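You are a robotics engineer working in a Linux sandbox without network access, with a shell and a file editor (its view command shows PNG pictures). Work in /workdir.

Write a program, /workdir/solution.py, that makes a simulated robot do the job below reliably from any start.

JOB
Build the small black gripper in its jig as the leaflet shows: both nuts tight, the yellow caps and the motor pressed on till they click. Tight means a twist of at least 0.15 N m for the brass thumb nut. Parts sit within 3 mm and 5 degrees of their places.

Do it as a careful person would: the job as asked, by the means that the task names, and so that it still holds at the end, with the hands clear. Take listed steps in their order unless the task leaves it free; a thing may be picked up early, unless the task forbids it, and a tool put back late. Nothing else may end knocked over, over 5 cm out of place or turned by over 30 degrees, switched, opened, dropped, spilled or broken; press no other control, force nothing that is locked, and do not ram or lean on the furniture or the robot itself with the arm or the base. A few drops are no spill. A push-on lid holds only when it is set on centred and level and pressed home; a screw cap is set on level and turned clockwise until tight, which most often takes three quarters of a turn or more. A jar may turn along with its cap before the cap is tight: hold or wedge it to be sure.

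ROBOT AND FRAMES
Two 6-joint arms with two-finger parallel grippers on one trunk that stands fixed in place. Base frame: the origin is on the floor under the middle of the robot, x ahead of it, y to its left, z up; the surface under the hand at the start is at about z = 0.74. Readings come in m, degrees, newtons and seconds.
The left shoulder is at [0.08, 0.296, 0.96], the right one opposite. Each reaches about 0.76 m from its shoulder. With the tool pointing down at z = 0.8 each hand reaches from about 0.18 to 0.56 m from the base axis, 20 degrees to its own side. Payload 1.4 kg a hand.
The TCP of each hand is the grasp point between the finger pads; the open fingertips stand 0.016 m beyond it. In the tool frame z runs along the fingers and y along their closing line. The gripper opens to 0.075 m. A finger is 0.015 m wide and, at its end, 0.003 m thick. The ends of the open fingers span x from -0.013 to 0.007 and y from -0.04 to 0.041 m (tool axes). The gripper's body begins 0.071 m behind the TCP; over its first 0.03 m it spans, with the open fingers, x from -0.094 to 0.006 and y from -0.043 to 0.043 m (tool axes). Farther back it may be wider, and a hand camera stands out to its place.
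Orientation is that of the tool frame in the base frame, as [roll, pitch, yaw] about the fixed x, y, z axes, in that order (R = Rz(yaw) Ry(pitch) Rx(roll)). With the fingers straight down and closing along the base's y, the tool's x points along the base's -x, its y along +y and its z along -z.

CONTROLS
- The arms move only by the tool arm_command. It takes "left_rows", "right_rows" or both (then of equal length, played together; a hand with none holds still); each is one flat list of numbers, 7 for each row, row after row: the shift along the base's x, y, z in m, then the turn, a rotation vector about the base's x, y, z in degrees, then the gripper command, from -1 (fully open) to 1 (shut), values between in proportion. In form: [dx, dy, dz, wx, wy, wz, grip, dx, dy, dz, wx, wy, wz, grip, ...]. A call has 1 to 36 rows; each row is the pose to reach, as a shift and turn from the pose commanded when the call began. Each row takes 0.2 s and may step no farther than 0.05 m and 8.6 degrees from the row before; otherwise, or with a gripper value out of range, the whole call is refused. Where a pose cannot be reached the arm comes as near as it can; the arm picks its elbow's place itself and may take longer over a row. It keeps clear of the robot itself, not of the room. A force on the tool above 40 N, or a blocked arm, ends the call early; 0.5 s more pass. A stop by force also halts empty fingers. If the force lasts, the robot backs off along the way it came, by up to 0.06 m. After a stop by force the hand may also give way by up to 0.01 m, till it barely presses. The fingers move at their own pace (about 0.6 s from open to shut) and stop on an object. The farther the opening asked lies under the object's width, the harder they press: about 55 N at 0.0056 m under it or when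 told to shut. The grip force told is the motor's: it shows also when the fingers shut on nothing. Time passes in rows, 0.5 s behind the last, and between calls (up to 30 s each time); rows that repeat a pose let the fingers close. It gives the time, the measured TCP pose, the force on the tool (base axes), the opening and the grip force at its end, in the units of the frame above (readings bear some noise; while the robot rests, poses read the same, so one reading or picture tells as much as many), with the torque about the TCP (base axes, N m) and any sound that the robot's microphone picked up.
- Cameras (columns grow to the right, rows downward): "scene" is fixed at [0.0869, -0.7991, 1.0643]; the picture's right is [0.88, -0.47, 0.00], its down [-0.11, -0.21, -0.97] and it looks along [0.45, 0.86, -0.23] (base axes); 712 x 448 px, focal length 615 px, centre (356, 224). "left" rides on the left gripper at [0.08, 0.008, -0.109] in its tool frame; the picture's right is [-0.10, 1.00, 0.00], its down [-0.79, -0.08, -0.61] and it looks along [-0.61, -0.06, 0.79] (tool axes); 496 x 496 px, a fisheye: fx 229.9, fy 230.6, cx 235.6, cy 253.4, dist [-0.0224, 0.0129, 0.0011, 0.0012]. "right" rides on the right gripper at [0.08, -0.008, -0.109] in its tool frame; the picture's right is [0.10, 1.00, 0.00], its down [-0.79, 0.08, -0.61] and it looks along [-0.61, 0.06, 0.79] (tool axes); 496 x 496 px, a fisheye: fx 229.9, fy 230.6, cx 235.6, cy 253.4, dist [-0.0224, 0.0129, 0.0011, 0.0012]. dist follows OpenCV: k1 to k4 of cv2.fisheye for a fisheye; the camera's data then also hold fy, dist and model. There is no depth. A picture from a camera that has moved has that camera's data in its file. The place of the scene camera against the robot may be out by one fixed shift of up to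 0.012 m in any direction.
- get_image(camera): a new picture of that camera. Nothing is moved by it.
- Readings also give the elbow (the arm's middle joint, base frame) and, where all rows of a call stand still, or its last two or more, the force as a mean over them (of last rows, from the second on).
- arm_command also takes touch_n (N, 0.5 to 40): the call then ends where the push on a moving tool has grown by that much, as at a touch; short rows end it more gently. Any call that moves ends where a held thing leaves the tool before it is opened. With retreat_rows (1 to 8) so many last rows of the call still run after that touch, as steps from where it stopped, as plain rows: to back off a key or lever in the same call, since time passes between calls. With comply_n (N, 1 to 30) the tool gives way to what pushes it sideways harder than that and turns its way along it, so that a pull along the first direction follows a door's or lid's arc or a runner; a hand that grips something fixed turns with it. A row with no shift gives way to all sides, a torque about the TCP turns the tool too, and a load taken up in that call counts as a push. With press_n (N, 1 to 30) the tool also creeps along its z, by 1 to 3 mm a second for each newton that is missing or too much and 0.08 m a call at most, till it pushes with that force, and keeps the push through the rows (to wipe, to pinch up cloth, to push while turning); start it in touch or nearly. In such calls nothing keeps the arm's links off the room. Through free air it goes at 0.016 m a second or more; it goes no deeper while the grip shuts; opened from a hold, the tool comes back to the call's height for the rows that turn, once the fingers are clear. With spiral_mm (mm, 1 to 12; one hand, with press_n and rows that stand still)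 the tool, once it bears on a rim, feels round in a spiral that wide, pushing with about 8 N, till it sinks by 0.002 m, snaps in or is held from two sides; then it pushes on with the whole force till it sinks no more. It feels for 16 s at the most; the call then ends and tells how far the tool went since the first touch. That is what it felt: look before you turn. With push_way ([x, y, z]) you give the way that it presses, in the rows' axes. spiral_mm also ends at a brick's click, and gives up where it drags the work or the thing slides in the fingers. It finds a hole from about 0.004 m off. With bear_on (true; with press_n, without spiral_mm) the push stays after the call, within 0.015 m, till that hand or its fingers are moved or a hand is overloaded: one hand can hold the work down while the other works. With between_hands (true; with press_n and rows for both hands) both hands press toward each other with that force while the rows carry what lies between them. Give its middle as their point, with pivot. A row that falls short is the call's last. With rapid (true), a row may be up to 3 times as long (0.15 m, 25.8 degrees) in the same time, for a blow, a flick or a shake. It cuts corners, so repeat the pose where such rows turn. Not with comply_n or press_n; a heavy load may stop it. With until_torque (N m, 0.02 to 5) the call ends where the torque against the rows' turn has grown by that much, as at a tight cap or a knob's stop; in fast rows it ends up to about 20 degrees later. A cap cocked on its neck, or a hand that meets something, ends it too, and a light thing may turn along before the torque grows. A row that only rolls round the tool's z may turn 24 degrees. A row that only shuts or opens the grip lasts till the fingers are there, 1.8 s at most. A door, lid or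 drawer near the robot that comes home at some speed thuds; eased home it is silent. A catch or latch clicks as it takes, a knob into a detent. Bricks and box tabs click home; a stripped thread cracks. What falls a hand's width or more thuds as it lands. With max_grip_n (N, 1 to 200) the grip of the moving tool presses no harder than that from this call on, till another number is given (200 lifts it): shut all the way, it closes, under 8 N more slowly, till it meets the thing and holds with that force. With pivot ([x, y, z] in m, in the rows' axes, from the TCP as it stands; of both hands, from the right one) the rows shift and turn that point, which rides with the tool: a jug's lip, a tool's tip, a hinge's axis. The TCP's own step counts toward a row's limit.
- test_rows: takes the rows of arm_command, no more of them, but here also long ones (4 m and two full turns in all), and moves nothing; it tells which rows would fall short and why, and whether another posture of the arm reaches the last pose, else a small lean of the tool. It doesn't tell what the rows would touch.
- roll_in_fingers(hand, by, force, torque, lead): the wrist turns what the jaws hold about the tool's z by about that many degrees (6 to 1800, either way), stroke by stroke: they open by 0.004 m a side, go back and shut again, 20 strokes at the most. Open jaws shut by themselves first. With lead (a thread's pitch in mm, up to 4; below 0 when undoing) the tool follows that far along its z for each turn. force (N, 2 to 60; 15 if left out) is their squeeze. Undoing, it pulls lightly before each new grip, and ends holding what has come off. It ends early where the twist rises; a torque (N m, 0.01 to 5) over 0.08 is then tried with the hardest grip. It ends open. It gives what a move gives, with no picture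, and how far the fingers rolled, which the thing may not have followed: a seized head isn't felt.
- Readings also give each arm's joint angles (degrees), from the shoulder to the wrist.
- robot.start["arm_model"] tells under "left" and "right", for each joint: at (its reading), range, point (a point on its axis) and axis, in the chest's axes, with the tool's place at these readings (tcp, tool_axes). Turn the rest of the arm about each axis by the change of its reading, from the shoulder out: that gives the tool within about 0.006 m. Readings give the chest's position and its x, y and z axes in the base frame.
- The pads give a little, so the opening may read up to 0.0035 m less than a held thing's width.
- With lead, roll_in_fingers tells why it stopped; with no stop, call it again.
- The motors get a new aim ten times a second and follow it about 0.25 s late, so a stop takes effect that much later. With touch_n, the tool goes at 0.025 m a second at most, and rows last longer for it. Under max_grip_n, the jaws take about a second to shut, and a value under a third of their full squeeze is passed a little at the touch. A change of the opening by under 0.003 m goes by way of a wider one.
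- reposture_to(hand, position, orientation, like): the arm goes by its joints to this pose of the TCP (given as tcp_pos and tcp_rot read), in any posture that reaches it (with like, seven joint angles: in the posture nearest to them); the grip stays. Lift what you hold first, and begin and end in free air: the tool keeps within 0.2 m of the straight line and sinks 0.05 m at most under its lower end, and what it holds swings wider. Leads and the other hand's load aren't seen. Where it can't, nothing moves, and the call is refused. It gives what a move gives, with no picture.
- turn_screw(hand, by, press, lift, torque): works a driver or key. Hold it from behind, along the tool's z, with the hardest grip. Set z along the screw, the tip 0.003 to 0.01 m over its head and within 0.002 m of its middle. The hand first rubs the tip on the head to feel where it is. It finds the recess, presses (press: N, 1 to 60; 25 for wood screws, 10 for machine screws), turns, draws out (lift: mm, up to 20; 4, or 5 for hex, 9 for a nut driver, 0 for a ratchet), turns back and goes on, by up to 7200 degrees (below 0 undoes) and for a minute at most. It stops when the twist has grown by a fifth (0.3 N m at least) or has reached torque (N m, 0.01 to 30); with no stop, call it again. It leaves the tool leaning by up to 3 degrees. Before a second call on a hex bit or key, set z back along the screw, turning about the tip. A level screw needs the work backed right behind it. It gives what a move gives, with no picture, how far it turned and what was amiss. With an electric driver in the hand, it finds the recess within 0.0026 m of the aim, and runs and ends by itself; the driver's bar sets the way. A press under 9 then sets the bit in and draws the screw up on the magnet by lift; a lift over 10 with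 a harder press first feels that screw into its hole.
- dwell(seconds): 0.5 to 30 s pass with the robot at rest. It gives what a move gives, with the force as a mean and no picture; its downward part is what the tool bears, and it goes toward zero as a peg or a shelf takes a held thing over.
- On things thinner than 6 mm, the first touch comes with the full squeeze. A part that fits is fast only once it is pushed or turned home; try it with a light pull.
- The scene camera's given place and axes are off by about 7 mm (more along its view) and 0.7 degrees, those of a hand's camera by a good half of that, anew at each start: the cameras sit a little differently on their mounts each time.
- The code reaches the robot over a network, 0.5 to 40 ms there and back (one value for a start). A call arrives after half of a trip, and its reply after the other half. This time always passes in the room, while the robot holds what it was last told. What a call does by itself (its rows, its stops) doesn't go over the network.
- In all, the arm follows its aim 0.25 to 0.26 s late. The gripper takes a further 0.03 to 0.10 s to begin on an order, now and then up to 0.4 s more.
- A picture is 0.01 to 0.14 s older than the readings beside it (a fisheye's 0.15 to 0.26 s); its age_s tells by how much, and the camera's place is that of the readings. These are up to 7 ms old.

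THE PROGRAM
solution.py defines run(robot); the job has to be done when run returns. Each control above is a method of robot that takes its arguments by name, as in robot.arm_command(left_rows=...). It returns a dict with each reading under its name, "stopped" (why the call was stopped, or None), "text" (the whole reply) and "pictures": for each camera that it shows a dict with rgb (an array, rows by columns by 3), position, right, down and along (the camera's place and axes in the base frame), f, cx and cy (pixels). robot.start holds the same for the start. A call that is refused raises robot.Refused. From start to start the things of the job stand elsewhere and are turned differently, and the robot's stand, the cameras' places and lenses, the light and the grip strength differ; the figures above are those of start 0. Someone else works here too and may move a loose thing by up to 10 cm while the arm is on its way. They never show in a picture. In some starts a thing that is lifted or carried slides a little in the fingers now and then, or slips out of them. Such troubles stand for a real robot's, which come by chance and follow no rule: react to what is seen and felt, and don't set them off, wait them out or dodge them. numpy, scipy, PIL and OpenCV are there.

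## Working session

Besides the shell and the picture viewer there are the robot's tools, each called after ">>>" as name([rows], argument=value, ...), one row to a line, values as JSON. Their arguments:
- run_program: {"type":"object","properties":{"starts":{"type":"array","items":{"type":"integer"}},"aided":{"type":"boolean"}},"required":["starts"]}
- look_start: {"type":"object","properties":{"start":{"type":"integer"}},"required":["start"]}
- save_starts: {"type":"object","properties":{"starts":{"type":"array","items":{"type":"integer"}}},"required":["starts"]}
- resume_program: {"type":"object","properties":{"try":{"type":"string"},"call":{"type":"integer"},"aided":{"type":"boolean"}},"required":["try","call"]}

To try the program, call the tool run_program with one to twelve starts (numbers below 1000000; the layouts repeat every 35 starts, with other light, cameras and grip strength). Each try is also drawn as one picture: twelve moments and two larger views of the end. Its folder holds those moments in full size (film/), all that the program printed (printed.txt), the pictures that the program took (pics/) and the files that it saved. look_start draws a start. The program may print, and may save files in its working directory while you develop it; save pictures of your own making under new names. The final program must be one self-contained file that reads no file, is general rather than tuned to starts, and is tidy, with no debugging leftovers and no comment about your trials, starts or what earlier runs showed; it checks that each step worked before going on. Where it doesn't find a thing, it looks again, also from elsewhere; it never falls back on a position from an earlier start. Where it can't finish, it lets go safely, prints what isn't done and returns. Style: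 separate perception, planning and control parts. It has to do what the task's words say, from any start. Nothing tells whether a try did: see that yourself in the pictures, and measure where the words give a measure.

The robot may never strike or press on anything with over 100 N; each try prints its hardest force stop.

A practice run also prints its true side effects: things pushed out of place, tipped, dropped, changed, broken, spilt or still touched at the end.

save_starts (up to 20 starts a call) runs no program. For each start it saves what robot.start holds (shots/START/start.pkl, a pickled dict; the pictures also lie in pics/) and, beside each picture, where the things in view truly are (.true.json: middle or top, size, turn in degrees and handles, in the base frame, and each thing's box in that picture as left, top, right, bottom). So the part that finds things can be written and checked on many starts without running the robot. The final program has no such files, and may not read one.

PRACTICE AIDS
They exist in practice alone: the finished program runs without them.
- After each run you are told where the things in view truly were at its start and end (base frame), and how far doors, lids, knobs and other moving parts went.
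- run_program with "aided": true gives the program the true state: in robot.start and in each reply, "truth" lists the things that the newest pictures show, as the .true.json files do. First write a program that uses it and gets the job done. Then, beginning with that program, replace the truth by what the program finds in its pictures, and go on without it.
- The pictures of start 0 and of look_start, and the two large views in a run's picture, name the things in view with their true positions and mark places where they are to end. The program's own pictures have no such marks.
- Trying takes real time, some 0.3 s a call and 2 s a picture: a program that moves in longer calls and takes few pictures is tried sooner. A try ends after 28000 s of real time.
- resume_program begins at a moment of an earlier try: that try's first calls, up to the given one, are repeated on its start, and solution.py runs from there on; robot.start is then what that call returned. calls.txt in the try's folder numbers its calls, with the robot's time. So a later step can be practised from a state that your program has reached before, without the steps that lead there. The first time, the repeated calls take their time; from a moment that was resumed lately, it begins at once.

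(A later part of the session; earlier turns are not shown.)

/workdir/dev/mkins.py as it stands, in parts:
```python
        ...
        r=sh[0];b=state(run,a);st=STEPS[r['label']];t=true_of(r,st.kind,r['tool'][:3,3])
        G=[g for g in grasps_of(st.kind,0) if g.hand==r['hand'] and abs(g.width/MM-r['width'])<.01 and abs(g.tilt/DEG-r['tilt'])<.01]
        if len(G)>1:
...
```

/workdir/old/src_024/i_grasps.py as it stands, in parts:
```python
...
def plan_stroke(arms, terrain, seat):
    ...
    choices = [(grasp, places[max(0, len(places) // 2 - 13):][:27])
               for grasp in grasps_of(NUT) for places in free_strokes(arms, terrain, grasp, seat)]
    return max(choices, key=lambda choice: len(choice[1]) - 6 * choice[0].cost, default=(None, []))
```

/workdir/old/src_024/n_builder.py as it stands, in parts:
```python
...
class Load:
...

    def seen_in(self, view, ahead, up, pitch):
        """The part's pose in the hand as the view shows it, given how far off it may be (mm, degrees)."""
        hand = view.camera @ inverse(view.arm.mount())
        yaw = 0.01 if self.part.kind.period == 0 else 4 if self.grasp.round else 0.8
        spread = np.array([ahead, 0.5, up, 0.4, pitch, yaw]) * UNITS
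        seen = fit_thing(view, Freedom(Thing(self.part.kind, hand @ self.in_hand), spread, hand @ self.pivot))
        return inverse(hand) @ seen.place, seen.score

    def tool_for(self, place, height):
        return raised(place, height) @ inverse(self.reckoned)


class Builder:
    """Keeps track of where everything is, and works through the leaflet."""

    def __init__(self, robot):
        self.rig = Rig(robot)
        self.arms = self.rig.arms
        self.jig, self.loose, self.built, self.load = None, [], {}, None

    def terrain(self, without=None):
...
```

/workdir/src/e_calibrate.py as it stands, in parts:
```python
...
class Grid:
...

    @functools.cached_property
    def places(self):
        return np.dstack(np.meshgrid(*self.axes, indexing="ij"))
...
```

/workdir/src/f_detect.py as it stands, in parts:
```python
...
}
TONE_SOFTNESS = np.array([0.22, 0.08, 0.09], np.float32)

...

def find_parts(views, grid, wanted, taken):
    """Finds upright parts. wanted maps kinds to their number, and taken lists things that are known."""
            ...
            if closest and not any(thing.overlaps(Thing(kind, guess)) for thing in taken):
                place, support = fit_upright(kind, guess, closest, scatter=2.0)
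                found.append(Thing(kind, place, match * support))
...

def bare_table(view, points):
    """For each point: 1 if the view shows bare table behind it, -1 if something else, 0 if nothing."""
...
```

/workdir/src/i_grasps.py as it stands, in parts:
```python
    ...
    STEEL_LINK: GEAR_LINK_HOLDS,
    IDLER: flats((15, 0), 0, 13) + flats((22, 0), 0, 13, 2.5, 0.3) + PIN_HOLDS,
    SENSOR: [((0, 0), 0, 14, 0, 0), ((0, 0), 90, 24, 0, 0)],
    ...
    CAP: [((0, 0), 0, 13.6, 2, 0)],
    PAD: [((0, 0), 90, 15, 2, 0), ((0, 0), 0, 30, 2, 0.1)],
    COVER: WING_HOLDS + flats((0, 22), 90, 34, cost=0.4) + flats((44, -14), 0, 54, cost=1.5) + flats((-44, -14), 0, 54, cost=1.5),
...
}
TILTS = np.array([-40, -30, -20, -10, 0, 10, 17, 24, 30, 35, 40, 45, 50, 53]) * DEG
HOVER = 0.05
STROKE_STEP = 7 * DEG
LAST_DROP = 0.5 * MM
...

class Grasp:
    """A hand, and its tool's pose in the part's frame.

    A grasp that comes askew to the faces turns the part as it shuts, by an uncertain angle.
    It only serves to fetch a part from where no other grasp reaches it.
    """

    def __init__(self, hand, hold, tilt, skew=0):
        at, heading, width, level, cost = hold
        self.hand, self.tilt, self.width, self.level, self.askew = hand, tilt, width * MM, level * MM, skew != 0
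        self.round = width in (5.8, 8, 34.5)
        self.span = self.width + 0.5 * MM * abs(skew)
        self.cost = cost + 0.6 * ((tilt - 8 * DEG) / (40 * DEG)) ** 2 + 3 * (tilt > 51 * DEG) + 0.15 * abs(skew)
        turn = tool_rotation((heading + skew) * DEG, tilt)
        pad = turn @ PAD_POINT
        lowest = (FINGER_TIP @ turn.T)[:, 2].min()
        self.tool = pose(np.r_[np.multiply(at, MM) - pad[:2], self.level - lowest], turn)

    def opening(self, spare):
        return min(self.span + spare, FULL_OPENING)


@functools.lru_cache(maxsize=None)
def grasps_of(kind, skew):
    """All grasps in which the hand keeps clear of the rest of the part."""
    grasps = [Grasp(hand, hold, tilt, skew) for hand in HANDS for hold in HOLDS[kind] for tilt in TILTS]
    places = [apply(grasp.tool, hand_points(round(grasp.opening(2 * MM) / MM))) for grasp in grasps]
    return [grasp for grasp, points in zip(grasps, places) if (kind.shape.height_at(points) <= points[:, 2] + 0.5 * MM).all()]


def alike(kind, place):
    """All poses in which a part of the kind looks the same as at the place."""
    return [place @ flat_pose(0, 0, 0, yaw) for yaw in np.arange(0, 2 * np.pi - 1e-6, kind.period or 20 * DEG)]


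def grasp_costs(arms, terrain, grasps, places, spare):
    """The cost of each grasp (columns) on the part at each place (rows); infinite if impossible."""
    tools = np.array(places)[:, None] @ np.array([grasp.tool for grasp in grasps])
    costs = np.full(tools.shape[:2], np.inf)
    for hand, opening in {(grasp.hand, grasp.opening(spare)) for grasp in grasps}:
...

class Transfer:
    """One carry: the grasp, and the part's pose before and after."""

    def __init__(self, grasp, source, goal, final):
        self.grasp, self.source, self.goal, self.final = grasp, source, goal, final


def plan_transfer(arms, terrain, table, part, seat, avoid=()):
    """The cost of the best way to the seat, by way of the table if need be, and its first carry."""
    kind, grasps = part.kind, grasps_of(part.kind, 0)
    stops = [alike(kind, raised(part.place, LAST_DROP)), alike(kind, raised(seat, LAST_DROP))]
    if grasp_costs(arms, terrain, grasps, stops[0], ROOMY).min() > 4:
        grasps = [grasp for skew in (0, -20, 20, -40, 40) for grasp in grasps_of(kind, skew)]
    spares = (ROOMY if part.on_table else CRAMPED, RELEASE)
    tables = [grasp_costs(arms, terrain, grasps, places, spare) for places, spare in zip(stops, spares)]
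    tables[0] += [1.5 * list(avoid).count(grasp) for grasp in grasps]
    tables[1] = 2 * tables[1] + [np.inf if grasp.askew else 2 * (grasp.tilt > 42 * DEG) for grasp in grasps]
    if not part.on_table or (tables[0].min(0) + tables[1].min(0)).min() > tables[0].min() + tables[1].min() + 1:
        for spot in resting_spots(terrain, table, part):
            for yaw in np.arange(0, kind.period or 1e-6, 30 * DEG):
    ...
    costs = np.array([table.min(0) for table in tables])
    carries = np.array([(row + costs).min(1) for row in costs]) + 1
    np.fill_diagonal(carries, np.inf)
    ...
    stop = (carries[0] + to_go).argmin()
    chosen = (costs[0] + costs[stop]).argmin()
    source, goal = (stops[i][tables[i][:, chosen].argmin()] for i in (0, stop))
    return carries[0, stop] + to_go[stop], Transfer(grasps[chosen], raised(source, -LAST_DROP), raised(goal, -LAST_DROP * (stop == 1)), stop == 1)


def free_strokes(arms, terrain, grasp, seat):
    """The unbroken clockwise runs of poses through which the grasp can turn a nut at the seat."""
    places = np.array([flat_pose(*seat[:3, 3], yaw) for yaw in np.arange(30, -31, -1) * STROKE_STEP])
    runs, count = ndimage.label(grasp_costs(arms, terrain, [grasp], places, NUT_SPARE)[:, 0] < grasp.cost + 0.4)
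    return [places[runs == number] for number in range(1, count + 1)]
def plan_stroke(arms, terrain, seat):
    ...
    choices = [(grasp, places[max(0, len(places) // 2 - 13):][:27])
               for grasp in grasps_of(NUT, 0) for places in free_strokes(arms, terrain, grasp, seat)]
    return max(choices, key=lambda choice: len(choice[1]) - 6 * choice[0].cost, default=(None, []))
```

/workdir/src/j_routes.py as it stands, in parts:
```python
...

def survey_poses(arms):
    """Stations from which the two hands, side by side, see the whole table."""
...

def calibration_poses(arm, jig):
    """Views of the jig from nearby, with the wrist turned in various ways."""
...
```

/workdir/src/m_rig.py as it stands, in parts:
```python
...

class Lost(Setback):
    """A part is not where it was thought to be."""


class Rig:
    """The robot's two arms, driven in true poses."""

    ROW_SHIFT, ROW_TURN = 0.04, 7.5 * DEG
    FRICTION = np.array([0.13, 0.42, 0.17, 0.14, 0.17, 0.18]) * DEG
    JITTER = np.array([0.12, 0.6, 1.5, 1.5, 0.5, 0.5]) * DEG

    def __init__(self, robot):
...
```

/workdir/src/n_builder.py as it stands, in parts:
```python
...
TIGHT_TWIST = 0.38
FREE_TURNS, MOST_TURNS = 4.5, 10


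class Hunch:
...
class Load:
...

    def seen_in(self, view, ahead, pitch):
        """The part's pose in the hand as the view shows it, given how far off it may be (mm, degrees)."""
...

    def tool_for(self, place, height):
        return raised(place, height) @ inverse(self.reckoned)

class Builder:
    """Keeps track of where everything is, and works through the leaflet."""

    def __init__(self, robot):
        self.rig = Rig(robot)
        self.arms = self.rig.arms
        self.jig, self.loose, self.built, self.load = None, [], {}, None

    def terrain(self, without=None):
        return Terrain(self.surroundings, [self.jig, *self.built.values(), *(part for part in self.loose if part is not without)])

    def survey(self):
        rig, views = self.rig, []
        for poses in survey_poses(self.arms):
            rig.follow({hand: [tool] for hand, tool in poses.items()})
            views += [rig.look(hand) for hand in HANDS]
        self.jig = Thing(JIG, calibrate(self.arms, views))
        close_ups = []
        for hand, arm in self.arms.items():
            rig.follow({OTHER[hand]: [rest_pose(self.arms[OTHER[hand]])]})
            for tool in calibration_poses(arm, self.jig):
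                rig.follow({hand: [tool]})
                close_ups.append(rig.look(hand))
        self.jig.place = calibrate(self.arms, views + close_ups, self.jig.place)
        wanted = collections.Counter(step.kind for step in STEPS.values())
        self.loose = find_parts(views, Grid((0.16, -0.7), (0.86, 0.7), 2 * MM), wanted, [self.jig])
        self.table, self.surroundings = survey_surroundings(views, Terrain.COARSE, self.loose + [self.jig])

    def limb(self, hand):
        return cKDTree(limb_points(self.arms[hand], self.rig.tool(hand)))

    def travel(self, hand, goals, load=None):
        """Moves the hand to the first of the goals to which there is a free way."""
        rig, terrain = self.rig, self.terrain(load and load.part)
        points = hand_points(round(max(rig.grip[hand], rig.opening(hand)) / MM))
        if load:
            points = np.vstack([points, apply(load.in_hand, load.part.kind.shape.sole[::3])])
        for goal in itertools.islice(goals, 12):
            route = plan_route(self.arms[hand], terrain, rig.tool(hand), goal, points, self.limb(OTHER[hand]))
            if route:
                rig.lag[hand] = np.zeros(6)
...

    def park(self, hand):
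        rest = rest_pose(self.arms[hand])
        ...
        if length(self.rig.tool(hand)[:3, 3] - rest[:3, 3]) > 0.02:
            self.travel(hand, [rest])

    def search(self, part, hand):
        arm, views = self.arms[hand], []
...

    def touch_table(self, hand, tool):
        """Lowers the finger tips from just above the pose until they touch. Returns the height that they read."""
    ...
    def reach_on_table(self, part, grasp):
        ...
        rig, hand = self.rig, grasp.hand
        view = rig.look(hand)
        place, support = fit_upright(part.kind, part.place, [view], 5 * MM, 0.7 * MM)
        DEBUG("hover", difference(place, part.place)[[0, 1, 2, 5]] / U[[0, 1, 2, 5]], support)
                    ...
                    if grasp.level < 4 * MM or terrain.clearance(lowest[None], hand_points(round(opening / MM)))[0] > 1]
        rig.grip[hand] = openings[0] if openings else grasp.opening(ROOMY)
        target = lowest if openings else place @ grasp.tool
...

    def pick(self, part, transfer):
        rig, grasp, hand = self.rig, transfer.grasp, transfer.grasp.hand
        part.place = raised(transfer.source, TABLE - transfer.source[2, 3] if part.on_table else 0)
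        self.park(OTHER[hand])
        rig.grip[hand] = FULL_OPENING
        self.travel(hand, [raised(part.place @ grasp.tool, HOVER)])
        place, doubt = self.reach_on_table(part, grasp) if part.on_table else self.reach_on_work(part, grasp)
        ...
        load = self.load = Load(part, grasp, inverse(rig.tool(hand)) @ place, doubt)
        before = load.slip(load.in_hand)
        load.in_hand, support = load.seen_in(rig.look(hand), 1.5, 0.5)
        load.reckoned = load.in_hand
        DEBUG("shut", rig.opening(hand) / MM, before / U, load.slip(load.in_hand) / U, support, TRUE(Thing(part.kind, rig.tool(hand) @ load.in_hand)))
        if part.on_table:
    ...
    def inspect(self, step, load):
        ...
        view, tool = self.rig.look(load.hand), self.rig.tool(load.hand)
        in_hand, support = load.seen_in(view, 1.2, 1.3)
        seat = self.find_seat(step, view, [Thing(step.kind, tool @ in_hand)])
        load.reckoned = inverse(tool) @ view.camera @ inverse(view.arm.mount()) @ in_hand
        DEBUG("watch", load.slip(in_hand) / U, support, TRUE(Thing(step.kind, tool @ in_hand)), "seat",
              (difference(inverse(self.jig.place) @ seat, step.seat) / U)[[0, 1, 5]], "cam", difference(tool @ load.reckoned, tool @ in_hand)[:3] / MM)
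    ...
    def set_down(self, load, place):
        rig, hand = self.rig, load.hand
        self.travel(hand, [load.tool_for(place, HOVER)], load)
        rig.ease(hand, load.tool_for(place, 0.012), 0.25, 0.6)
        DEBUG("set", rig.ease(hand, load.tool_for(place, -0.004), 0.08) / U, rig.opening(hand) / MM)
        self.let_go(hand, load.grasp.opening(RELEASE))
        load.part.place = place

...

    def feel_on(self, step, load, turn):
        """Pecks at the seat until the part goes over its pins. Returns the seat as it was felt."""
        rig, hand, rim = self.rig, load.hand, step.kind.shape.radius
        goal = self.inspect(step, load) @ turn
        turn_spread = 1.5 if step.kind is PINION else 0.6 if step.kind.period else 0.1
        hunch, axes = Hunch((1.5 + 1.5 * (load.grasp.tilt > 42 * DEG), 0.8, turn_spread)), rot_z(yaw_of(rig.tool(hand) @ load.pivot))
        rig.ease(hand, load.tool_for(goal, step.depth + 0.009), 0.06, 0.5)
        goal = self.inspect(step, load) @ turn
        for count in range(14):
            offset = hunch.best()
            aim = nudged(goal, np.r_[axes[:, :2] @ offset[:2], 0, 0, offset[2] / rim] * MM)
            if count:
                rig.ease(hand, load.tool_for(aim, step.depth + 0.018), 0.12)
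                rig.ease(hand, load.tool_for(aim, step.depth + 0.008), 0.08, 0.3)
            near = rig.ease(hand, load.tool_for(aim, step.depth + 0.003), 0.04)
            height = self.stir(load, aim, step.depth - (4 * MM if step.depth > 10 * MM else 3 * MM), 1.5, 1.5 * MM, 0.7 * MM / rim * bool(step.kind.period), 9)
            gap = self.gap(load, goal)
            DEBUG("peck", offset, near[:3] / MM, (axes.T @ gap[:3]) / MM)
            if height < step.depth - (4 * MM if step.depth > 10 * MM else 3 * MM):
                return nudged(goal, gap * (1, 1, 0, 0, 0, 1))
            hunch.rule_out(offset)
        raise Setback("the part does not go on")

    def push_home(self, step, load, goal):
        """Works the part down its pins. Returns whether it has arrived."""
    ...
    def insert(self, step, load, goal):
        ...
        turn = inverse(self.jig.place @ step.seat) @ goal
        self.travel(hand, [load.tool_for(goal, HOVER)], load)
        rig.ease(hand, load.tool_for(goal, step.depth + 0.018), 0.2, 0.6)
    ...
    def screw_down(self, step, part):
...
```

```bash
cd /workdir && python - <<'E'
exec(open('dev/ed.py').read())
# --- detection
rep('f_detect','''def find_parts(views''','''def fit_either_way(kind, guess, views, **options):
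    """As fit_upright, but an idler link is also tried end for end, for only its pin tells the ends apart."""
    guesses = [guess, guess @ flat_pose(*2 * kind.shape.middle[:2], 0, np.pi)] if kind is IDLER else [guess]
    return max((fit_upright(kind, guess, views, **options) for guess in guesses), key=lambda fit: fit[1])


def find_parts(views''')
rep('f_detect','fit_upright(kind, guess, closest, scatter=2.0)','fit_either_way(kind, guess, closest, scatter=2.0)')
rep('f_detect','''def bare_table(''','''def find_again(part, view, taken, depth):
    """A part on the table as one close view shows it, scored by its edges. It may have been moved."""
    place, support = fit_either_way(part.kind, part.place, [view], depth=depth)
    if support < 0.55:
        for rival in find_parts([view], Grid.around(part.middle, 0.16), {part.kind: 1}, taken):
            rival_place, rival_support = fit_upright(part.kind, rival.place, [view], depth=depth)
            if rival_support > max(support + 0.1, 0.45):
                place, support = rival_place, rival_support
    return Thing(part.kind, place, support)


def bare_table(''')
rep('e_calibrate','''    @functools.cached_property
    def places''','''    @classmethod
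    def around(cls, point, reach):
        return cls(point[:2] - reach, point[:2] + reach, 2 * MM)

    @functools.cached_property
    def places''')
rep('f_detect','''TONE_SOFTNESS = ''','''WHOLE_TABLE = Grid((0.16, -0.7), (0.86, 0.7), 2 * MM)
TONE_SOFTNESS = ''')
# --- grasps
rep('i_grasps','flats((22, 0), 0, 13, 2.5, 0.3) + PIN_HOLDS','flats((22, 0), 0, 13, 2.5, 0.3) + flats((3, 0), 0, 13, cost=3) + PIN_HOLDS')
rep('i_grasps','((0, 0), 0, 30, 2, 0.1)]','((0, 0), 0, 30, 2, 0.1), ((0, -8), 90, 15, 2, 3)]')
rep('i_grasps','''HOVER = 0.05
''','''FAR_TILTS = np.array([54, 55.5, 57, 60, 63]) * DEG
FLATTEST_TILT = 54 * DEG
CAMERA_LEVER = 0.163
HOVER = 0.05
''')
span('i_grasps','class Grasp:','def alike(','''class Grasp:
    """A hand, and its tool's pose in the part's frame.

    A grasp that comes askew to the faces turns the part as it shuts, by an uncertain angle.
    One that leans beyond the flattest tilt has to hold the part higher up, or the hand's camera
    meets the table. Such awkward grasps only fetch a part from where no other reaches it.
    """

    def __init__(self, hand, hold, tilt, skew):
        at, heading, width, level, cost = hold
        self.hand, self.tilt, self.width = hand, tilt, width * MM
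        self.level = max(level * MM, (tilt - FLATTEST_TILT) * CAMERA_LEVER)
        self.awkward = skew != 0 or tilt > TILTS[-1]
        self.round = width in (5.8, 8, 34.5)
        self.span = self.width + 0.5 * MM * abs(skew)
        self.cost = cost + 0.6 * ((tilt - 8 * DEG) / (40 * DEG)) ** 2 + max(tilt / DEG - 50, 0) + 0.15 * abs(skew)
        turn = tool_rotation((heading + skew) * DEG, tilt)
        pad = turn @ PAD_POINT
        lowest = (FINGER_TIP @ turn.T)[:, 2].min()
        self.tool = pose(np.r_[np.multiply(at, MM) - pad[:2], self.level - lowest], turn)

    def opening(self, spare):
        return min(self.span + spare, FULL_OPENING)

    def suits(self, shape):
        """Whether enough of the part lies between the fingers, and the hand keeps clear of the rest."""
        between = apply(self.tool, PAD_POINT + np.linspace(-0.5, 0.5, 9)[:, None] * (0, self.width, 0))
        points = apply(self.tool, hand_points(round(self.opening(2 * MM) / MM)))
        return shape.height_at(between).max() > self.level + 4 * MM and (shape.height_at(points) <= points[:, 2] + 0.5 * MM).all()


@functools.lru_cache(maxsize=None)
def grasps_of(kind, awkward=False):
    tilts, skews = (np.r_[TILTS, FAR_TILTS], (0, -10, 10, -25, 25, -40, 40)) if awkward else (TILTS, (0,))
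    grasps = (Grasp(*choice) for choice in itertools.product(HANDS, HOLDS[kind], tilts, skews))
    return [grasp for grasp in grasps if grasp.awkward == awkward and grasp.suits(kind.shape)]


''')
span('i_grasps','class Transfer:','    if not part.on_table or (tables','''class Transfer:
    """One carry: the part, the grasp, the part's poses before and after, and the cost of the whole way."""

    def __init__(self, part, grasp, source, goal, final, cost):
        self.part, self.grasp, self.source, self.goal, self.final, self.cost = part, grasp, source, goal, final, cost


def plan_transfer(arms, terrain, table, part, seat, failed=()):
    """The first carry on the best way to the seat, by way of the table if need be. It shuns the failed grasps."""
    kind, grasps = part.kind, grasps_of(part.kind)
    stops = [alike(kind, raised(part.place, LAST_DROP)), alike(kind, raised(seat, LAST_DROP))]
    spares = (ROOMY if part.on_table else CRAMPED, RELEASE)
    if grasp_costs(arms, terrain, grasps, stops[0], spares[0]).min() > 4:
        awkward = grasps_of(kind, True)
        grasps = grasps + list(itertools.compress(awkward, np.isfinite(grasp_costs(arms, terrain, awkward, stops[0], spares[0]).min(0))))
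    penalties = [1.5 * failed.count(grasp) for grasp in grasps]
    tables = [grasp_costs(arms, terrain, grasps, places, spare) for places, spare in zip(stops, spares)]
    tables[1] = 2 * tables[1] + [np.inf if grasp.awkward else 2 * (grasp.tilt > 42 * DEG) for grasp in grasps]
''')
rep('i_grasps','carries = np.array([(row + costs).min(1) for row in costs]) + 1','carries = np.array([(row + costs + penalties).min(1) for row in costs]) + 1')
rep('i_grasps','(costs[0] + costs[stop]).argmin()','(costs[0] + costs[stop] + penalties).argmin()')
span('i_grasps','    return carries[0, stop] + to_go','\n\n\ndef free_strokes','''    return Transfer(part, grasps[chosen], raised(source, -LAST_DROP), raised(goal, -LAST_DROP * (stop == 1)), stop == 1,
                    carries[0, stop] + to_go[stop])''')
rep('i_grasps','grasps_of(NUT, 0)','grasps_of(NUT)')
rep('dev/mkins.py','grasps_of(st.kind,0)','grasps_of(st.kind)')
# --- viewpoints
span('j_routes','def survey_poses','def calibration_poses','''def survey_poses(arms, variant):
    """Stations from which the two hands, side by side, see the whole table; each variant has others."""
    swing, inward = ((0, 0), (-17, 0.02), (17, 0.02))[variant % 3]
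    stations = [(0.27, 40, 12), (0.27, 0, 12), (0.27, -40, 12), (0.46, -30, 20), (0.48, 0, 22), (0.46, 30, 20)]
    return [{hand: arm.station((bearing + swing) * DEG, reach + inward * np.sign(0.4 - reach), 0.215, tilt * DEG)
             for hand, arm in arms.items()} for reach, bearing, tilt in stations]


def search_poses(arm, point):
    """Two stations from which a hand sees the table round the point."""
    reach = np.clip(length(point[:2] - arm.base[:2]) - 0.02, 0.27, 0.56)
    tilt, height = np.interp(reach, (0.48, 0.56), (20, 32)), np.interp(reach, (0.48, 0.56), (0.18, 0.15))
    return [arm.station(arm.bearing(point) + swing * DEG, reach, height, tilt * DEG) for swing in (-15, 15)]


''')
E
cat > /tmp/t1.py <<'E'
exec(open('/workdir/dev/load.py').read())
for run,label in(('026_start80','motor'),('026_start83','right pad')):
    b=state(run);st=STEPS[label];p=[p for p in b.loose if p.kind is st.kind][0];t0=time.time()
    t=plan_transfer(b.arms,b.terrain(p),b.table,p,b.jig.place@st.seat);print(t.cost,t.grasp.tilt/DEG,t.grasp.level,t.grasp.span,time.time()-t0)
for v in range(3):
    P=survey_poses(b.arms,v);print([[round(b.arms[h].leeway(p[h])/DEG) for h in HANDS] for p in P],[round(cKDTree(limb_points(b.arms['left'],p['left'])).query(limb_points(b.arms['right'],p['right']))[0].min()*1000) for p in P])
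a=b.arms['left']
print([round(a.leeway(search_poses(a,a.base+(r,0,0))[0])/DEG) for r in np.arange(.2,.7,.04)])
for k in HOLDS: t0=time.time();print(k.name,len(grasps_of(k)),len(grasps_of(k,True)),round(time.time()-t0,1),end='; ')
E
python /tmp/t1.py
```

```text
18.270683995214824 57.0 0.022 0.026600000000000002 0.1165776252746582
inf -29.999999999999996 0.002 0.015 0.08058547973632812
[[26, 24], [26, 24], [26, 24], [25, 22], [25, 23], [25, 22]] [391, 465, 390, 426, 465, 426]
[[26, 24], [26, 24], [26, 24], [27, 25], [28, 26], [27, 25]] [433, 446, 309, 334, 449, 449]
[[26, 24], [26, 24], [26, 24], [27, 25], [28, 26], [27, 25]] [315, 442, 438, 454, 443, 341]
[42, 42, 42, 43, 42, 41, 37, 33, 33, 41, 39, 39, 39]
body 160 220 0.2; brass gear link 770 5270 0.7; steel gear link 770 5270 0.7; idler link 648 4328 0.5; sensor 48 288 0.0; pinion 56 392 0.0; left finger 196 1262 0.2; right finger 198 1264 0.2; cap 24 144 0.0; pad 48 400 0.0; cover 228 636 0.2; nut 24 144 0.0; motor 28 224 0.0; 
```

```bash
cd /workdir && cat > /tmp/t1.py <<'E'
exec(open('/workdir/dev/load.py').read())
b=state('026_start83');st=STEPS['right pad'];p=[p for p in b.loose if p.kind is st.kind][0]
G=[g for g in grasps_of(PAD,True) if g.hand=='right'];a=b.arms['right']
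for g in G:
    for q in alike(PAD,p.place):
        if a.leeway(q@g.tool)>-.1: print(round(g.tilt/DEG),g.span,a.joints_for(q@g.tool)/DEG,a.joints_for(raised(q@g.tool,HOVER))[2]/DEG)
print(p.place)
E
python /tmp/t1.py | tail -22
```

```text
[[-0.92 -0.4   0.    0.76]
 [ 0.4  -0.92  0.   -0.32]
 [ 0.    0.    1.    0.74]
 [ 0.    0.    0.    1.  ]]
```

```bash
cd /workdir && cat >> /tmp/t1.py <<'E'
print(a.base,len(G))
for tilt in (50,54,57):
  for sk in (10,20,25,30):
    g=Grasp('right',HOLDS[PAD][1],tilt*DEG,sk);q=alike(PAD,p.place)[1]
    print(tilt,sk,g.suits(PAD.shape),[round(a.leeway(pose((-d*MM,0,0))@q@g.tool)/DEG) for d in (0,3,6,10,15,20)])
E
python /tmp/t1.py | tail -13
```

```text
[ 0.06 -0.3   0.96] 200
50 10 True [-57, -57, 5, 12, 18, 23]
50 20 True [-57, 5, 11, 16, 21, 26]
50 25 True [-57, 5, 10, 16, 21, 25]
50 30 True [-57, 0, 8, 14, 19, 24]
54 10 False [15, 19, 22, 25, 29, 32]
54 20 False [19, 22, 25, 28, 31, 35]
54 25 False [19, 22, 24, 28, 31, 35]
54 30 False [17, 20, 23, 26, 30, 33]
57 10 False [24, 27, 29, 32, 35, 38]
57 20 False [27, 29, 32, 34, 37, 40]
57 25 False [27, 29, 31, 34, 37, 40]
57 30 False [26, 28, 30, 33, 36, 39]
```

```bash
cd /workdir && python - <<'E'
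exec(open('dev/ed.py').read())
rep('i_grasps','''        return shape.height_at(between).max() > self.level + 4 * MM and (shape.height_at(points) <= points[:, 2] + 0.5 * MM).all()''','''        clear = shape.height_at(points) <= np.maximum(points[:, 2], 0) + 0.5 * MM
        return clear.all() and shape.height_at(between).max() > self.level + 4 * MM''')
rep('i_grasps','45, 50, 53]','45, 50]')
rep('i_grasps','[54, 55.5, 57, 60, 63]','[52, 54, 55.5, 57, 60, 63]')
N='n_builder'
rep(N,'''FREE_TURNS, MOST_TURNS = 4.5, 10
''','''FREE_TURNS, MOST_TURNS = 4.5, 10
MOST_ATTEMPTS, MOST_RESEATS, MOST_PECKS = 20, 3, 15
''')
span(N,'    def seen_in(','    def tool_for','''    def seen_in(self, view, ahead, up, pitch):
        """The part's pose in the hand as the view shows it, and its score, given how far off it may be (mm, degrees)."""
        hand = view.camera @ inverse(view.arm.mount())
        yaw = 0.01 if self.part.kind.period == 0 else 4 if self.grasp.round else 0.8
        spread = np.array([ahead, 0.5, up, 0.4, pitch, yaw]) * UNITS
        seen = fit_thing(view, Freedom(Thing(self.part.kind, hand @ self.in_hand), spread, hand @ self.pivot))
        return inverse(hand) @ seen.place, seen.score

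    def watch(self, view):
        """The part's pose in the hand after a carry, in which it may have slid."""
        slid, slid_score = self.seen_in(view, 1.5, 4, 3)
        held, held_score = self.seen_in(view, 1.2, self.doubt, 1.3)
        DEBUG("held", self.slip(held) / U, held_score, self.slip(slid) / U, slid_score)
        if slid_score < held_score + 0.1:
            return held
        DEBUG("NOTE", "slid")
        self.in_hand, self.doubt = slid, 1.5
        return slid

''')
span(N,'class Builder:','    def limb(','''class Builder:
    """Keeps track of where everything is, and works through the leaflet."""

    def __init__(self, robot):
        self.rig = Rig(robot)
        self.arms = self.rig.arms
        self.jig, self.table, self.surroundings = None, None, None
        self.loose, self.lost, self.built, self.load = [], [], {}, None

    def things(self, without=None):
        return [thing for thing in (self.jig, *self.built.values(), *self.loose) if thing is not without]

    def terrain(self, without=None):
        return Terrain(self.surroundings, self.things(without))

    def missing(self):
        """How many more parts of each kind the job needs than are known."""
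        return collections.Counter(step.kind for step in STEPS.values()) - collections.Counter(thing.kind for thing in self.things())

    def look_round(self, variant):
        views = []
        for poses in survey_poses(self.arms, variant):
            self.rig.follow({hand: [tool] for hand, tool in poses.items()})
            views += [self.rig.look(hand) for hand in HANDS]
        return views

    def survey(self):
        """Finds the jig, the arms' errors, the parts, and whatever else stands on the table."""
        rig, views, close_ups = self.rig, [], []
        for variant in range(3):
            views += self.look_round(variant)
            place = calibrate(self.arms, views)
            if place is not None:
                break
        else:
            raise GivenUp("the jig is nowhere to be seen")
        self.jig = Thing(JIG, place)
        for hand, arm in self.arms.items():
            rig.follow({OTHER[hand]: [rest_pose(self.arms[OTHER[hand]])]})
            for tool in calibration_poses(arm, self.jig):
                rig.follow({hand: [tool]})
                close_ups.append(rig.look(hand))
        refined = calibrate(self.arms, views + close_ups, place)
        self.jig.place = place if refined is None else refined
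        self.loose = find_parts(views, WHOLE_TABLE, self.missing(), [self.jig])
        self.table, self.surroundings = survey_surroundings(views, Terrain.COARSE, self.things())

''')
span(N,'    def search(','    def touch_table','''    def search_near(self, part):
        """Looks for a lost part round the place where it last was."""
        hand = min(HANDS, key=lambda hand: length(part.middle - self.arms[hand].base))
        self.park(OTHER[hand])
        self.rig.grip[hand], views = FULL_OPENING, []
        for tool in search_poses(self.arms[hand], part.middle):
            self.travel(hand, tool)
            views.append(self.rig.look(hand))
        self.loose += find_parts(views, Grid.around(part.middle, 0.2), {part.kind: 1}, self.things())
        DEBUG("search", [(thing.middle / MM, thing.score) for thing in self.loose if thing.kind is part.kind])

    def search_table(self, variant):
        """Looks for all loose parts anew."""
        for hand in HANDS:
            self.park(hand)
        views, self.loose = self.look_round(variant), []
        self.loose = find_parts(views, WHOLE_TABLE, self.missing(), self.things())
        self.table, self.surroundings = survey_surroundings(views, Terrain.COARSE, self.things())
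        DEBUG("NOTE", "resurvey", len(self.missing()))

''')
span(N,'    def travel(','    def park','''    def travel(self, hand, goal, load=None):
        """Moves the hand to the goal by a free way."""
        rig, terrain = self.rig, self.terrain(load and load.part)
        points = hand_points(round(max(rig.grip[hand], rig.opening(hand)) / MM))
        if load:
            points = np.vstack([points, apply(load.in_hand, load.part.kind.shape.sole[::3])])
        route = plan_route(self.arms[hand], terrain, rig.tool(hand), goal, points, self.limb(OTHER[hand]))
        if not route:
            raise Setback("there is no free way")
        rig.lag[hand] = np.zeros(6)
        rig.follow({hand: route}, 0.7 if load else 1.0)

''')
rep(N,'self.travel(hand, [rest])','self.travel(hand, rest)')
rep(N,'[raised(part.place @ grasp.tool, HOVER)])','raised(part.place @ grasp.tool, HOVER))')
rep(N,'[load.tool_for(place, HOVER)], load','load.tool_for(place, HOVER), load')
rep(N,'[load.tool_for(goal, HOVER)], load','load.tool_for(goal, HOVER), load')
rep(N,'[raised(places[middle] @ grasp.tool, HOVER)])','raised(places[middle] @ grasp.tool, HOVER))')
span(N,'''        view = rig.look(hand)
        place, support = fit_upright''','''        rig.grip[hand] = openings[0]''','''        view, can_touch = rig.look(hand), grasp.tilt <= FLATTEST_TILT
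        seen = find_again(part, view, self.things(part), 0.7 * MM if can_touch else 3 * MM)
        change = difference(seen.place, part.place)
        DEBUG("hover", (change / U)[[0, 1, 2, 5]], seen.score)
        if seen.score < 0.3:
            raise Lost("the part is no longer where it was")
        place = part.place = seen.place
        if length(change[:2]) > 12 * MM or abs(wrapped(change[5], part.kind.period or 2 * np.pi)) > 15 * DEG:
            raise Moved("the part lies otherwise than it did")
        terrain, lowest = self.terrain(), raised(place @ grasp.tool, -grasp.level)
        openings = [opening for opening in (grasp.opening(ROOMY), grasp.opening(2 * ROOMY)) if can_touch
                    and (grasp.level < 4 * MM or terrain.clearance(lowest[None], hand_points(round(opening / MM)))[0] > 1)]
''')
rep(N,'abs(wrapped(change[5], part.kind.period or 2 * np.pi)) > 15 * DEG','abs(change[5]) > 20 * DEG')
rep(N,'''        before = load.slip(load.in_hand)
        load.in_hand, support = load.seen_in(rig.look(hand), 1.5, 0.5)
''','''        before = load.slip(load.in_hand)  # dev
        load.in_hand, _ = load.seen_in(rig.look(hand), 1.5, doubt, 0.5)
''')
rep(N,'load.slip(load.in_hand) / U, support, TRUE','load.slip(load.in_hand) / U, _, TRUE')
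rep(N,'in_hand, support = load.seen_in(view, 1.2, 1.3)','in_hand = load.watch(view)')
rep(N,'load.slip(in_hand) / U, support, TRUE','load.slip(in_hand) / U, TRUE')
rep(N,'''        DEBUG("set", rig.ease(hand, load.tool_for(place, -0.004), 0.08) / U, rig.opening(hand) / MM)
''','''        rig.ease(hand, load.tool_for(place, -0.004), 0.08)
        DEBUG("set", self.gap(load, place) / U, rig.opening(hand) / MM)
''')
rep(N,'''    def pick(self, part, transfer):
        rig, grasp, hand = self.rig, transfer.grasp, transfer.grasp.hand
''','''    def pick(self, transfer):
        rig, part, grasp, hand = self.rig, transfer.part, transfer.grasp, transfer.grasp.hand
''')
span(N,'    def feel_on(','    def push_home','''    def feel_on(self, step, load, turn):
        """Pecks at the seat until the part goes over its pins, with a new look now and then. Returns the seat as felt."""
        rig, hand, rim = self.rig, load.hand, step.kind.shape.radius
        goal, bite = self.inspect(step, load) @ turn, step.depth - (4 * MM if step.depth > 10 * MM else 3 * MM)
        keyed = step.kind.period >= np.pi
        hunch = Hunch((1.5 + 1.5 * (load.grasp.tilt > 42 * DEG), 1.1 if step.kind is PAD else 0.8, 0.6 if keyed else 0.1))
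        axes = rot_z(yaw_of(rig.tool(hand) @ load.pivot))
        for count in range(MOST_PECKS):
            offset = hunch.best()
            shift = np.r_[axes[:, :2] @ offset[:2], 0, 0, offset[2] / rim] * MM
            if count:
                rig.ease(hand, load.tool_for(nudged(goal, shift), step.depth + 0.018), 0.12)
            rig.ease(hand, load.tool_for(nudged(goal, shift), step.depth + 0.009), 0.07, 0.3 if count else 0.5)
            if count % 5 == 0:
                goal = self.inspect(step, load) @ turn
            rig.ease(hand, load.tool_for(nudged(goal, shift), step.depth + 0.003), 0.04)
            height = self.stir(load, nudged(goal, shift), bite, 1.5, 1.5 * MM, 0.7 * MM / rim * keyed, 9)
            DEBUG("peck", offset, (axes.T @ self.gap(load, goal)[:3]) / MM)
            if height < bite:
                return nudged(goal, self.gap(load, goal) * (1, 1, 0, 0, 0, keyed))
            hunch.rule_out(offset)
        raise Setback("the part does not go on")

''')
rep('m_rig','''class Lost(Setback):
    """A part is not where it was thought to be."""
''','''class Lost(Setback):
    """A part is not where it was thought to be."""


class Moved(Setback):
    """A part has been found elsewhere, so that the plan for it no longer holds."""


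class GivenUp(Exception):
    """The job cannot be finished."""
''')
E
sed -n '/    def swing/,$p' src/n_builder.py | head -0
```

```text
(no output)
```

```bash
cd /workdir && cat > dev/ends.py <<'E'
# true final places against the body's frame
exec(open('/workdir/dev/load.py').read())
import os,json
np.set_printoptions(precision=1)
A=collections.defaultdict(list)
for run in [os.path.basename(d) for a in sys.argv[1:] for d in sorted(glob.glob(f'/workdir/runs/{a}*'))]:
    T=[o['truth'] for _,_,o in calls(run) if o.get('truth')][-1];b=state(run)
    J=true_pose([t for t in T if 'body' in t['name']][0],BODY);out=[]
    for l in b.built:
        st=STEPS[l];q=J@st.seat;m=apply(q,st.kind.shape.middle);t=true_of(dict(truth=T),st.kind,m)
        if not t: continue
        d=np.r_[J[:3,:3].T@(t['centre']-m)/MM,wrapped(t['yaw']-yaw_of(q)/DEG,st.kind.period/DEG or 1e-3),t['tilt']]
        if length(d[:3])>20: continue
        A[l].append(d)
        if length(d[:3])>2.2 or abs(d[3:]).max()>3: out.append('%s %s'%(l,d))
    print(run[9:],'; '.join(out))
for l,v in A.items(): print(l.ljust(17),np.mean(v,0),np.std(v,0))
E
python dev/ends.py 026; ls runs/026_start88 | grep -v "fit\|state"
```

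```text
73 right nut [-0.7 -0.5 -6.  -0.   0. ]
74 left pad [ 1.8 -1.5  0.7 -1.   0. ]; right pad [-1.8 -1.5  0.7  0.   0. ]; left nut [-0.   0.7 -6.   0.   0. ]
75 right pad [-1.8 -1.5  0.7 -1.   0. ]; left nut [-0.  -0.3 -6.  -0.   0. ]
76 pinion [ 0.5 -0.4  0.2 -4.   0. ]; left pad [ 0.9 -2.8  0.7  1.   0. ]; left nut [ 0.3 -0.1 -6.   0.   0. ]
78 
79 right pad [-1.6 -2.1  0.7  1.   0. ]; left nut [-0.7 -0.1 -6.   0.   0. ]
80 right pad [-2.7 -0.1  0.7  2.   0. ]; left nut [-0.7 -0.1 -6.  -0.   0. ]
81 left finger [ 2.3 -0.1  0.2 -2.   0. ]; left pad [ 3.8 -1.5  0.7  0.   0. ]; right nut [-0.  -0.3 -6.  -0.   0. ]
83 left pad [ 1.8 -1.5  0.7 -1.   0. ]
84 left pad [ 1.8 -1.5  0.7  0.   0. ]; right nut [-0.  -0.3 -6.  -0.   0. ]
85 right nut [-0.  -0.3 -6.  -0.   0. ]
88 right nut [-0.   0.7 -6.  -0.   0. ]
body              [0. 0. 0. 0. 0.] [0. 0. 0. 0. 0.]
left gear link    [ 0.  -0.3  0.5  0.   0. ] [0.5 0.6 0.  0.4 0. ]
right gear link   [-0.2 -0.4  0.5  0.4  0. ] [0.5 0.5 0.  0.6 0. ]
left idler link   [ 0.  -0.2  0.5  0.1  0. ] [0.5 0.5 0.  0.7 0. ]
right idler link  [-0.1 -0.3  0.5  0.3  0. ] [0.5 0.4 0.  1.  0. ]
sensor            [-0.3 -0.5  0.  -0.1  0. ] [0.4 0.5 0.  0.3 0. ]
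pinion            [-0.3 -0.1  0.2 -1.5  0. ] [0.5 0.3 0.  1.6 0. ]
left finger       [ 0.5 -0.7  0.2 -0.5  0. ] [0.7 0.6 0.  0.8 0. ]
right finger      [-0.6 -0.5  0.2 -0.3  0. ] [0.8 0.4 0.  0.9 0. ]
left idler cap    [ 0.  -0.1  0.2 -0.   0. ] [0.6 0.8 0.  0.  0. ]
left gear cap     [ 0.2 -0.1  0.2 -0.   0. ] [0.6 0.6 0.  0.  0. ]
right gear cap    [-0.4 -0.2  0.2 -0.   0. ] [0.4 0.5 0.  0.  0. ]
left pad          [ 1.2 -1.6  0.7  0.1  0. ] [1.  0.5 0.  1.  0. ]
right pad         [-1.  -1.2  0.7  0.6  0. ] [1.2 0.6 0.  0.9 0. ]
cover             [-0.3 -0.2  0.   0.   0. ] [0.4 0.5 0.  0.  0. ]
right nut         [-0.1 -0.1 -6.  -0.   0. ] [0.3 0.4 0.  0.  0. ]
right idler cap   [-0.3 -0.   0.2 -0.   0. ] [0.6 0.4 0.  0.  0. ]
left nut          [-0.2  0.  -6.  -0.   0. ] [0.4 0.4 0.  0.  0. ]
calls.pkl
calls.txt
film
film.png
log.txt
pics
printed.txt
solution.py
```

```bash
cd /workdir && cat > /tmp/t1.py <<'E'
exec(open('/workdir/dev/load.py').read())
import re
def DEBUG(*a,**k):pass
R=[r for r in records('026',lambda r:'finger' in r['label'] and r['what']=='hover' and float(r['line'].split()[-1])>.4)]
D=[]
for r in R:
    k=STEPS[r['label']].kind;v=r['view'];f=find_parts([v],Grid.around(r['tool'][:3,3],.12),{k:1},[])
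    if f: D.append((k,f[0].place,v))
print(len(R),len(D))
def solids(p):
    tx,ty,by,ey,w0,w1,w2,tw,tl,top,z0,z1=p;T=np.array([tx,ty])
    spine = np.array([(0, 0), IDLER_PIN - GEAR_PIN, (tx, by), (tx, ey)])
    ways = unit(np.diff(spine, axis=0));angles, normals = np.arctan2(ways[:, 1], ways[:, 0]) / DEG, ways[:, ::-1] * (1, -1)
    widths = np.array([w0,w1,w2]);mitres = np.array([np.linalg.solve(normals[i:i + 2], widths[i:i + 2]) for i in (0, 1)])
    outline = np.vstack([arc(spine[0], widths[0], angles[0] + 90, angles[0] + 270), spine[1:3] + mitres,arc(spine[3], widths[2], angles[2] - 90, angles[2] + 90), (spine[1:3] - mitres)[::-1]])
    return [Solid("black", z0, z1, outline, [circle(hole, 6.7) for hole in spine[:2]]),Solid("black", z1, top, box(*(T - (tw, tl)), *(T + (tw, tl))))]
def score(p):
    S=solids(p);sh={RIGHT_FINGER:Shape(S),LEFT_FINGER:Shape([s.mirror() for s in S])};out=[]
    for k,q,v in D:
        s=Sighting(v,sh[k],lambda x:inverse(v.camera)@nudged(q,np.r_[x[:3],0,0,x[3]]),[v.own_hand()]);align([s],[.003,.003,.001,.05],None,(3,3));out.append(s.support)
    return np.mean(out)
p=np.array([-26.7,68,51.7,75.5,7.4,7,7,3,11,25,0,7]);print(score(p))
p=np.array([-27.5,67,52,75,7.4,7,7,3,11,25,0,7]);best=score(p);print(best)
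for st in (1,.5,.5):
    for i,d in enumerate((.5,.7,1,1,.3,.3,.3,.3,.5)):
        for sg in(1,-1):
            q=p.copy();q[i]+=sg*d*st;s=score(q)
            if s>best+3e-4: p,best=q,s;break
    print(p,best)
E
python /tmp/t1.py
```

```text
34 31
0.6041710922913511
0.6089876336629941
[-28.   67.7  52.   76.    7.7   7.    7.    2.7  11.   25.    0.    7. ] 0.6287213027741355
[-28.    68.05  52.    76.     7.55   7.     6.85   2.55  11.    25.     0.     7.  ] 0.6329598560365565
[-28.    68.05  52.    76.     7.55   7.     6.85   2.55  11.    25.     0.     7.  ] 0.6329598560365565
```

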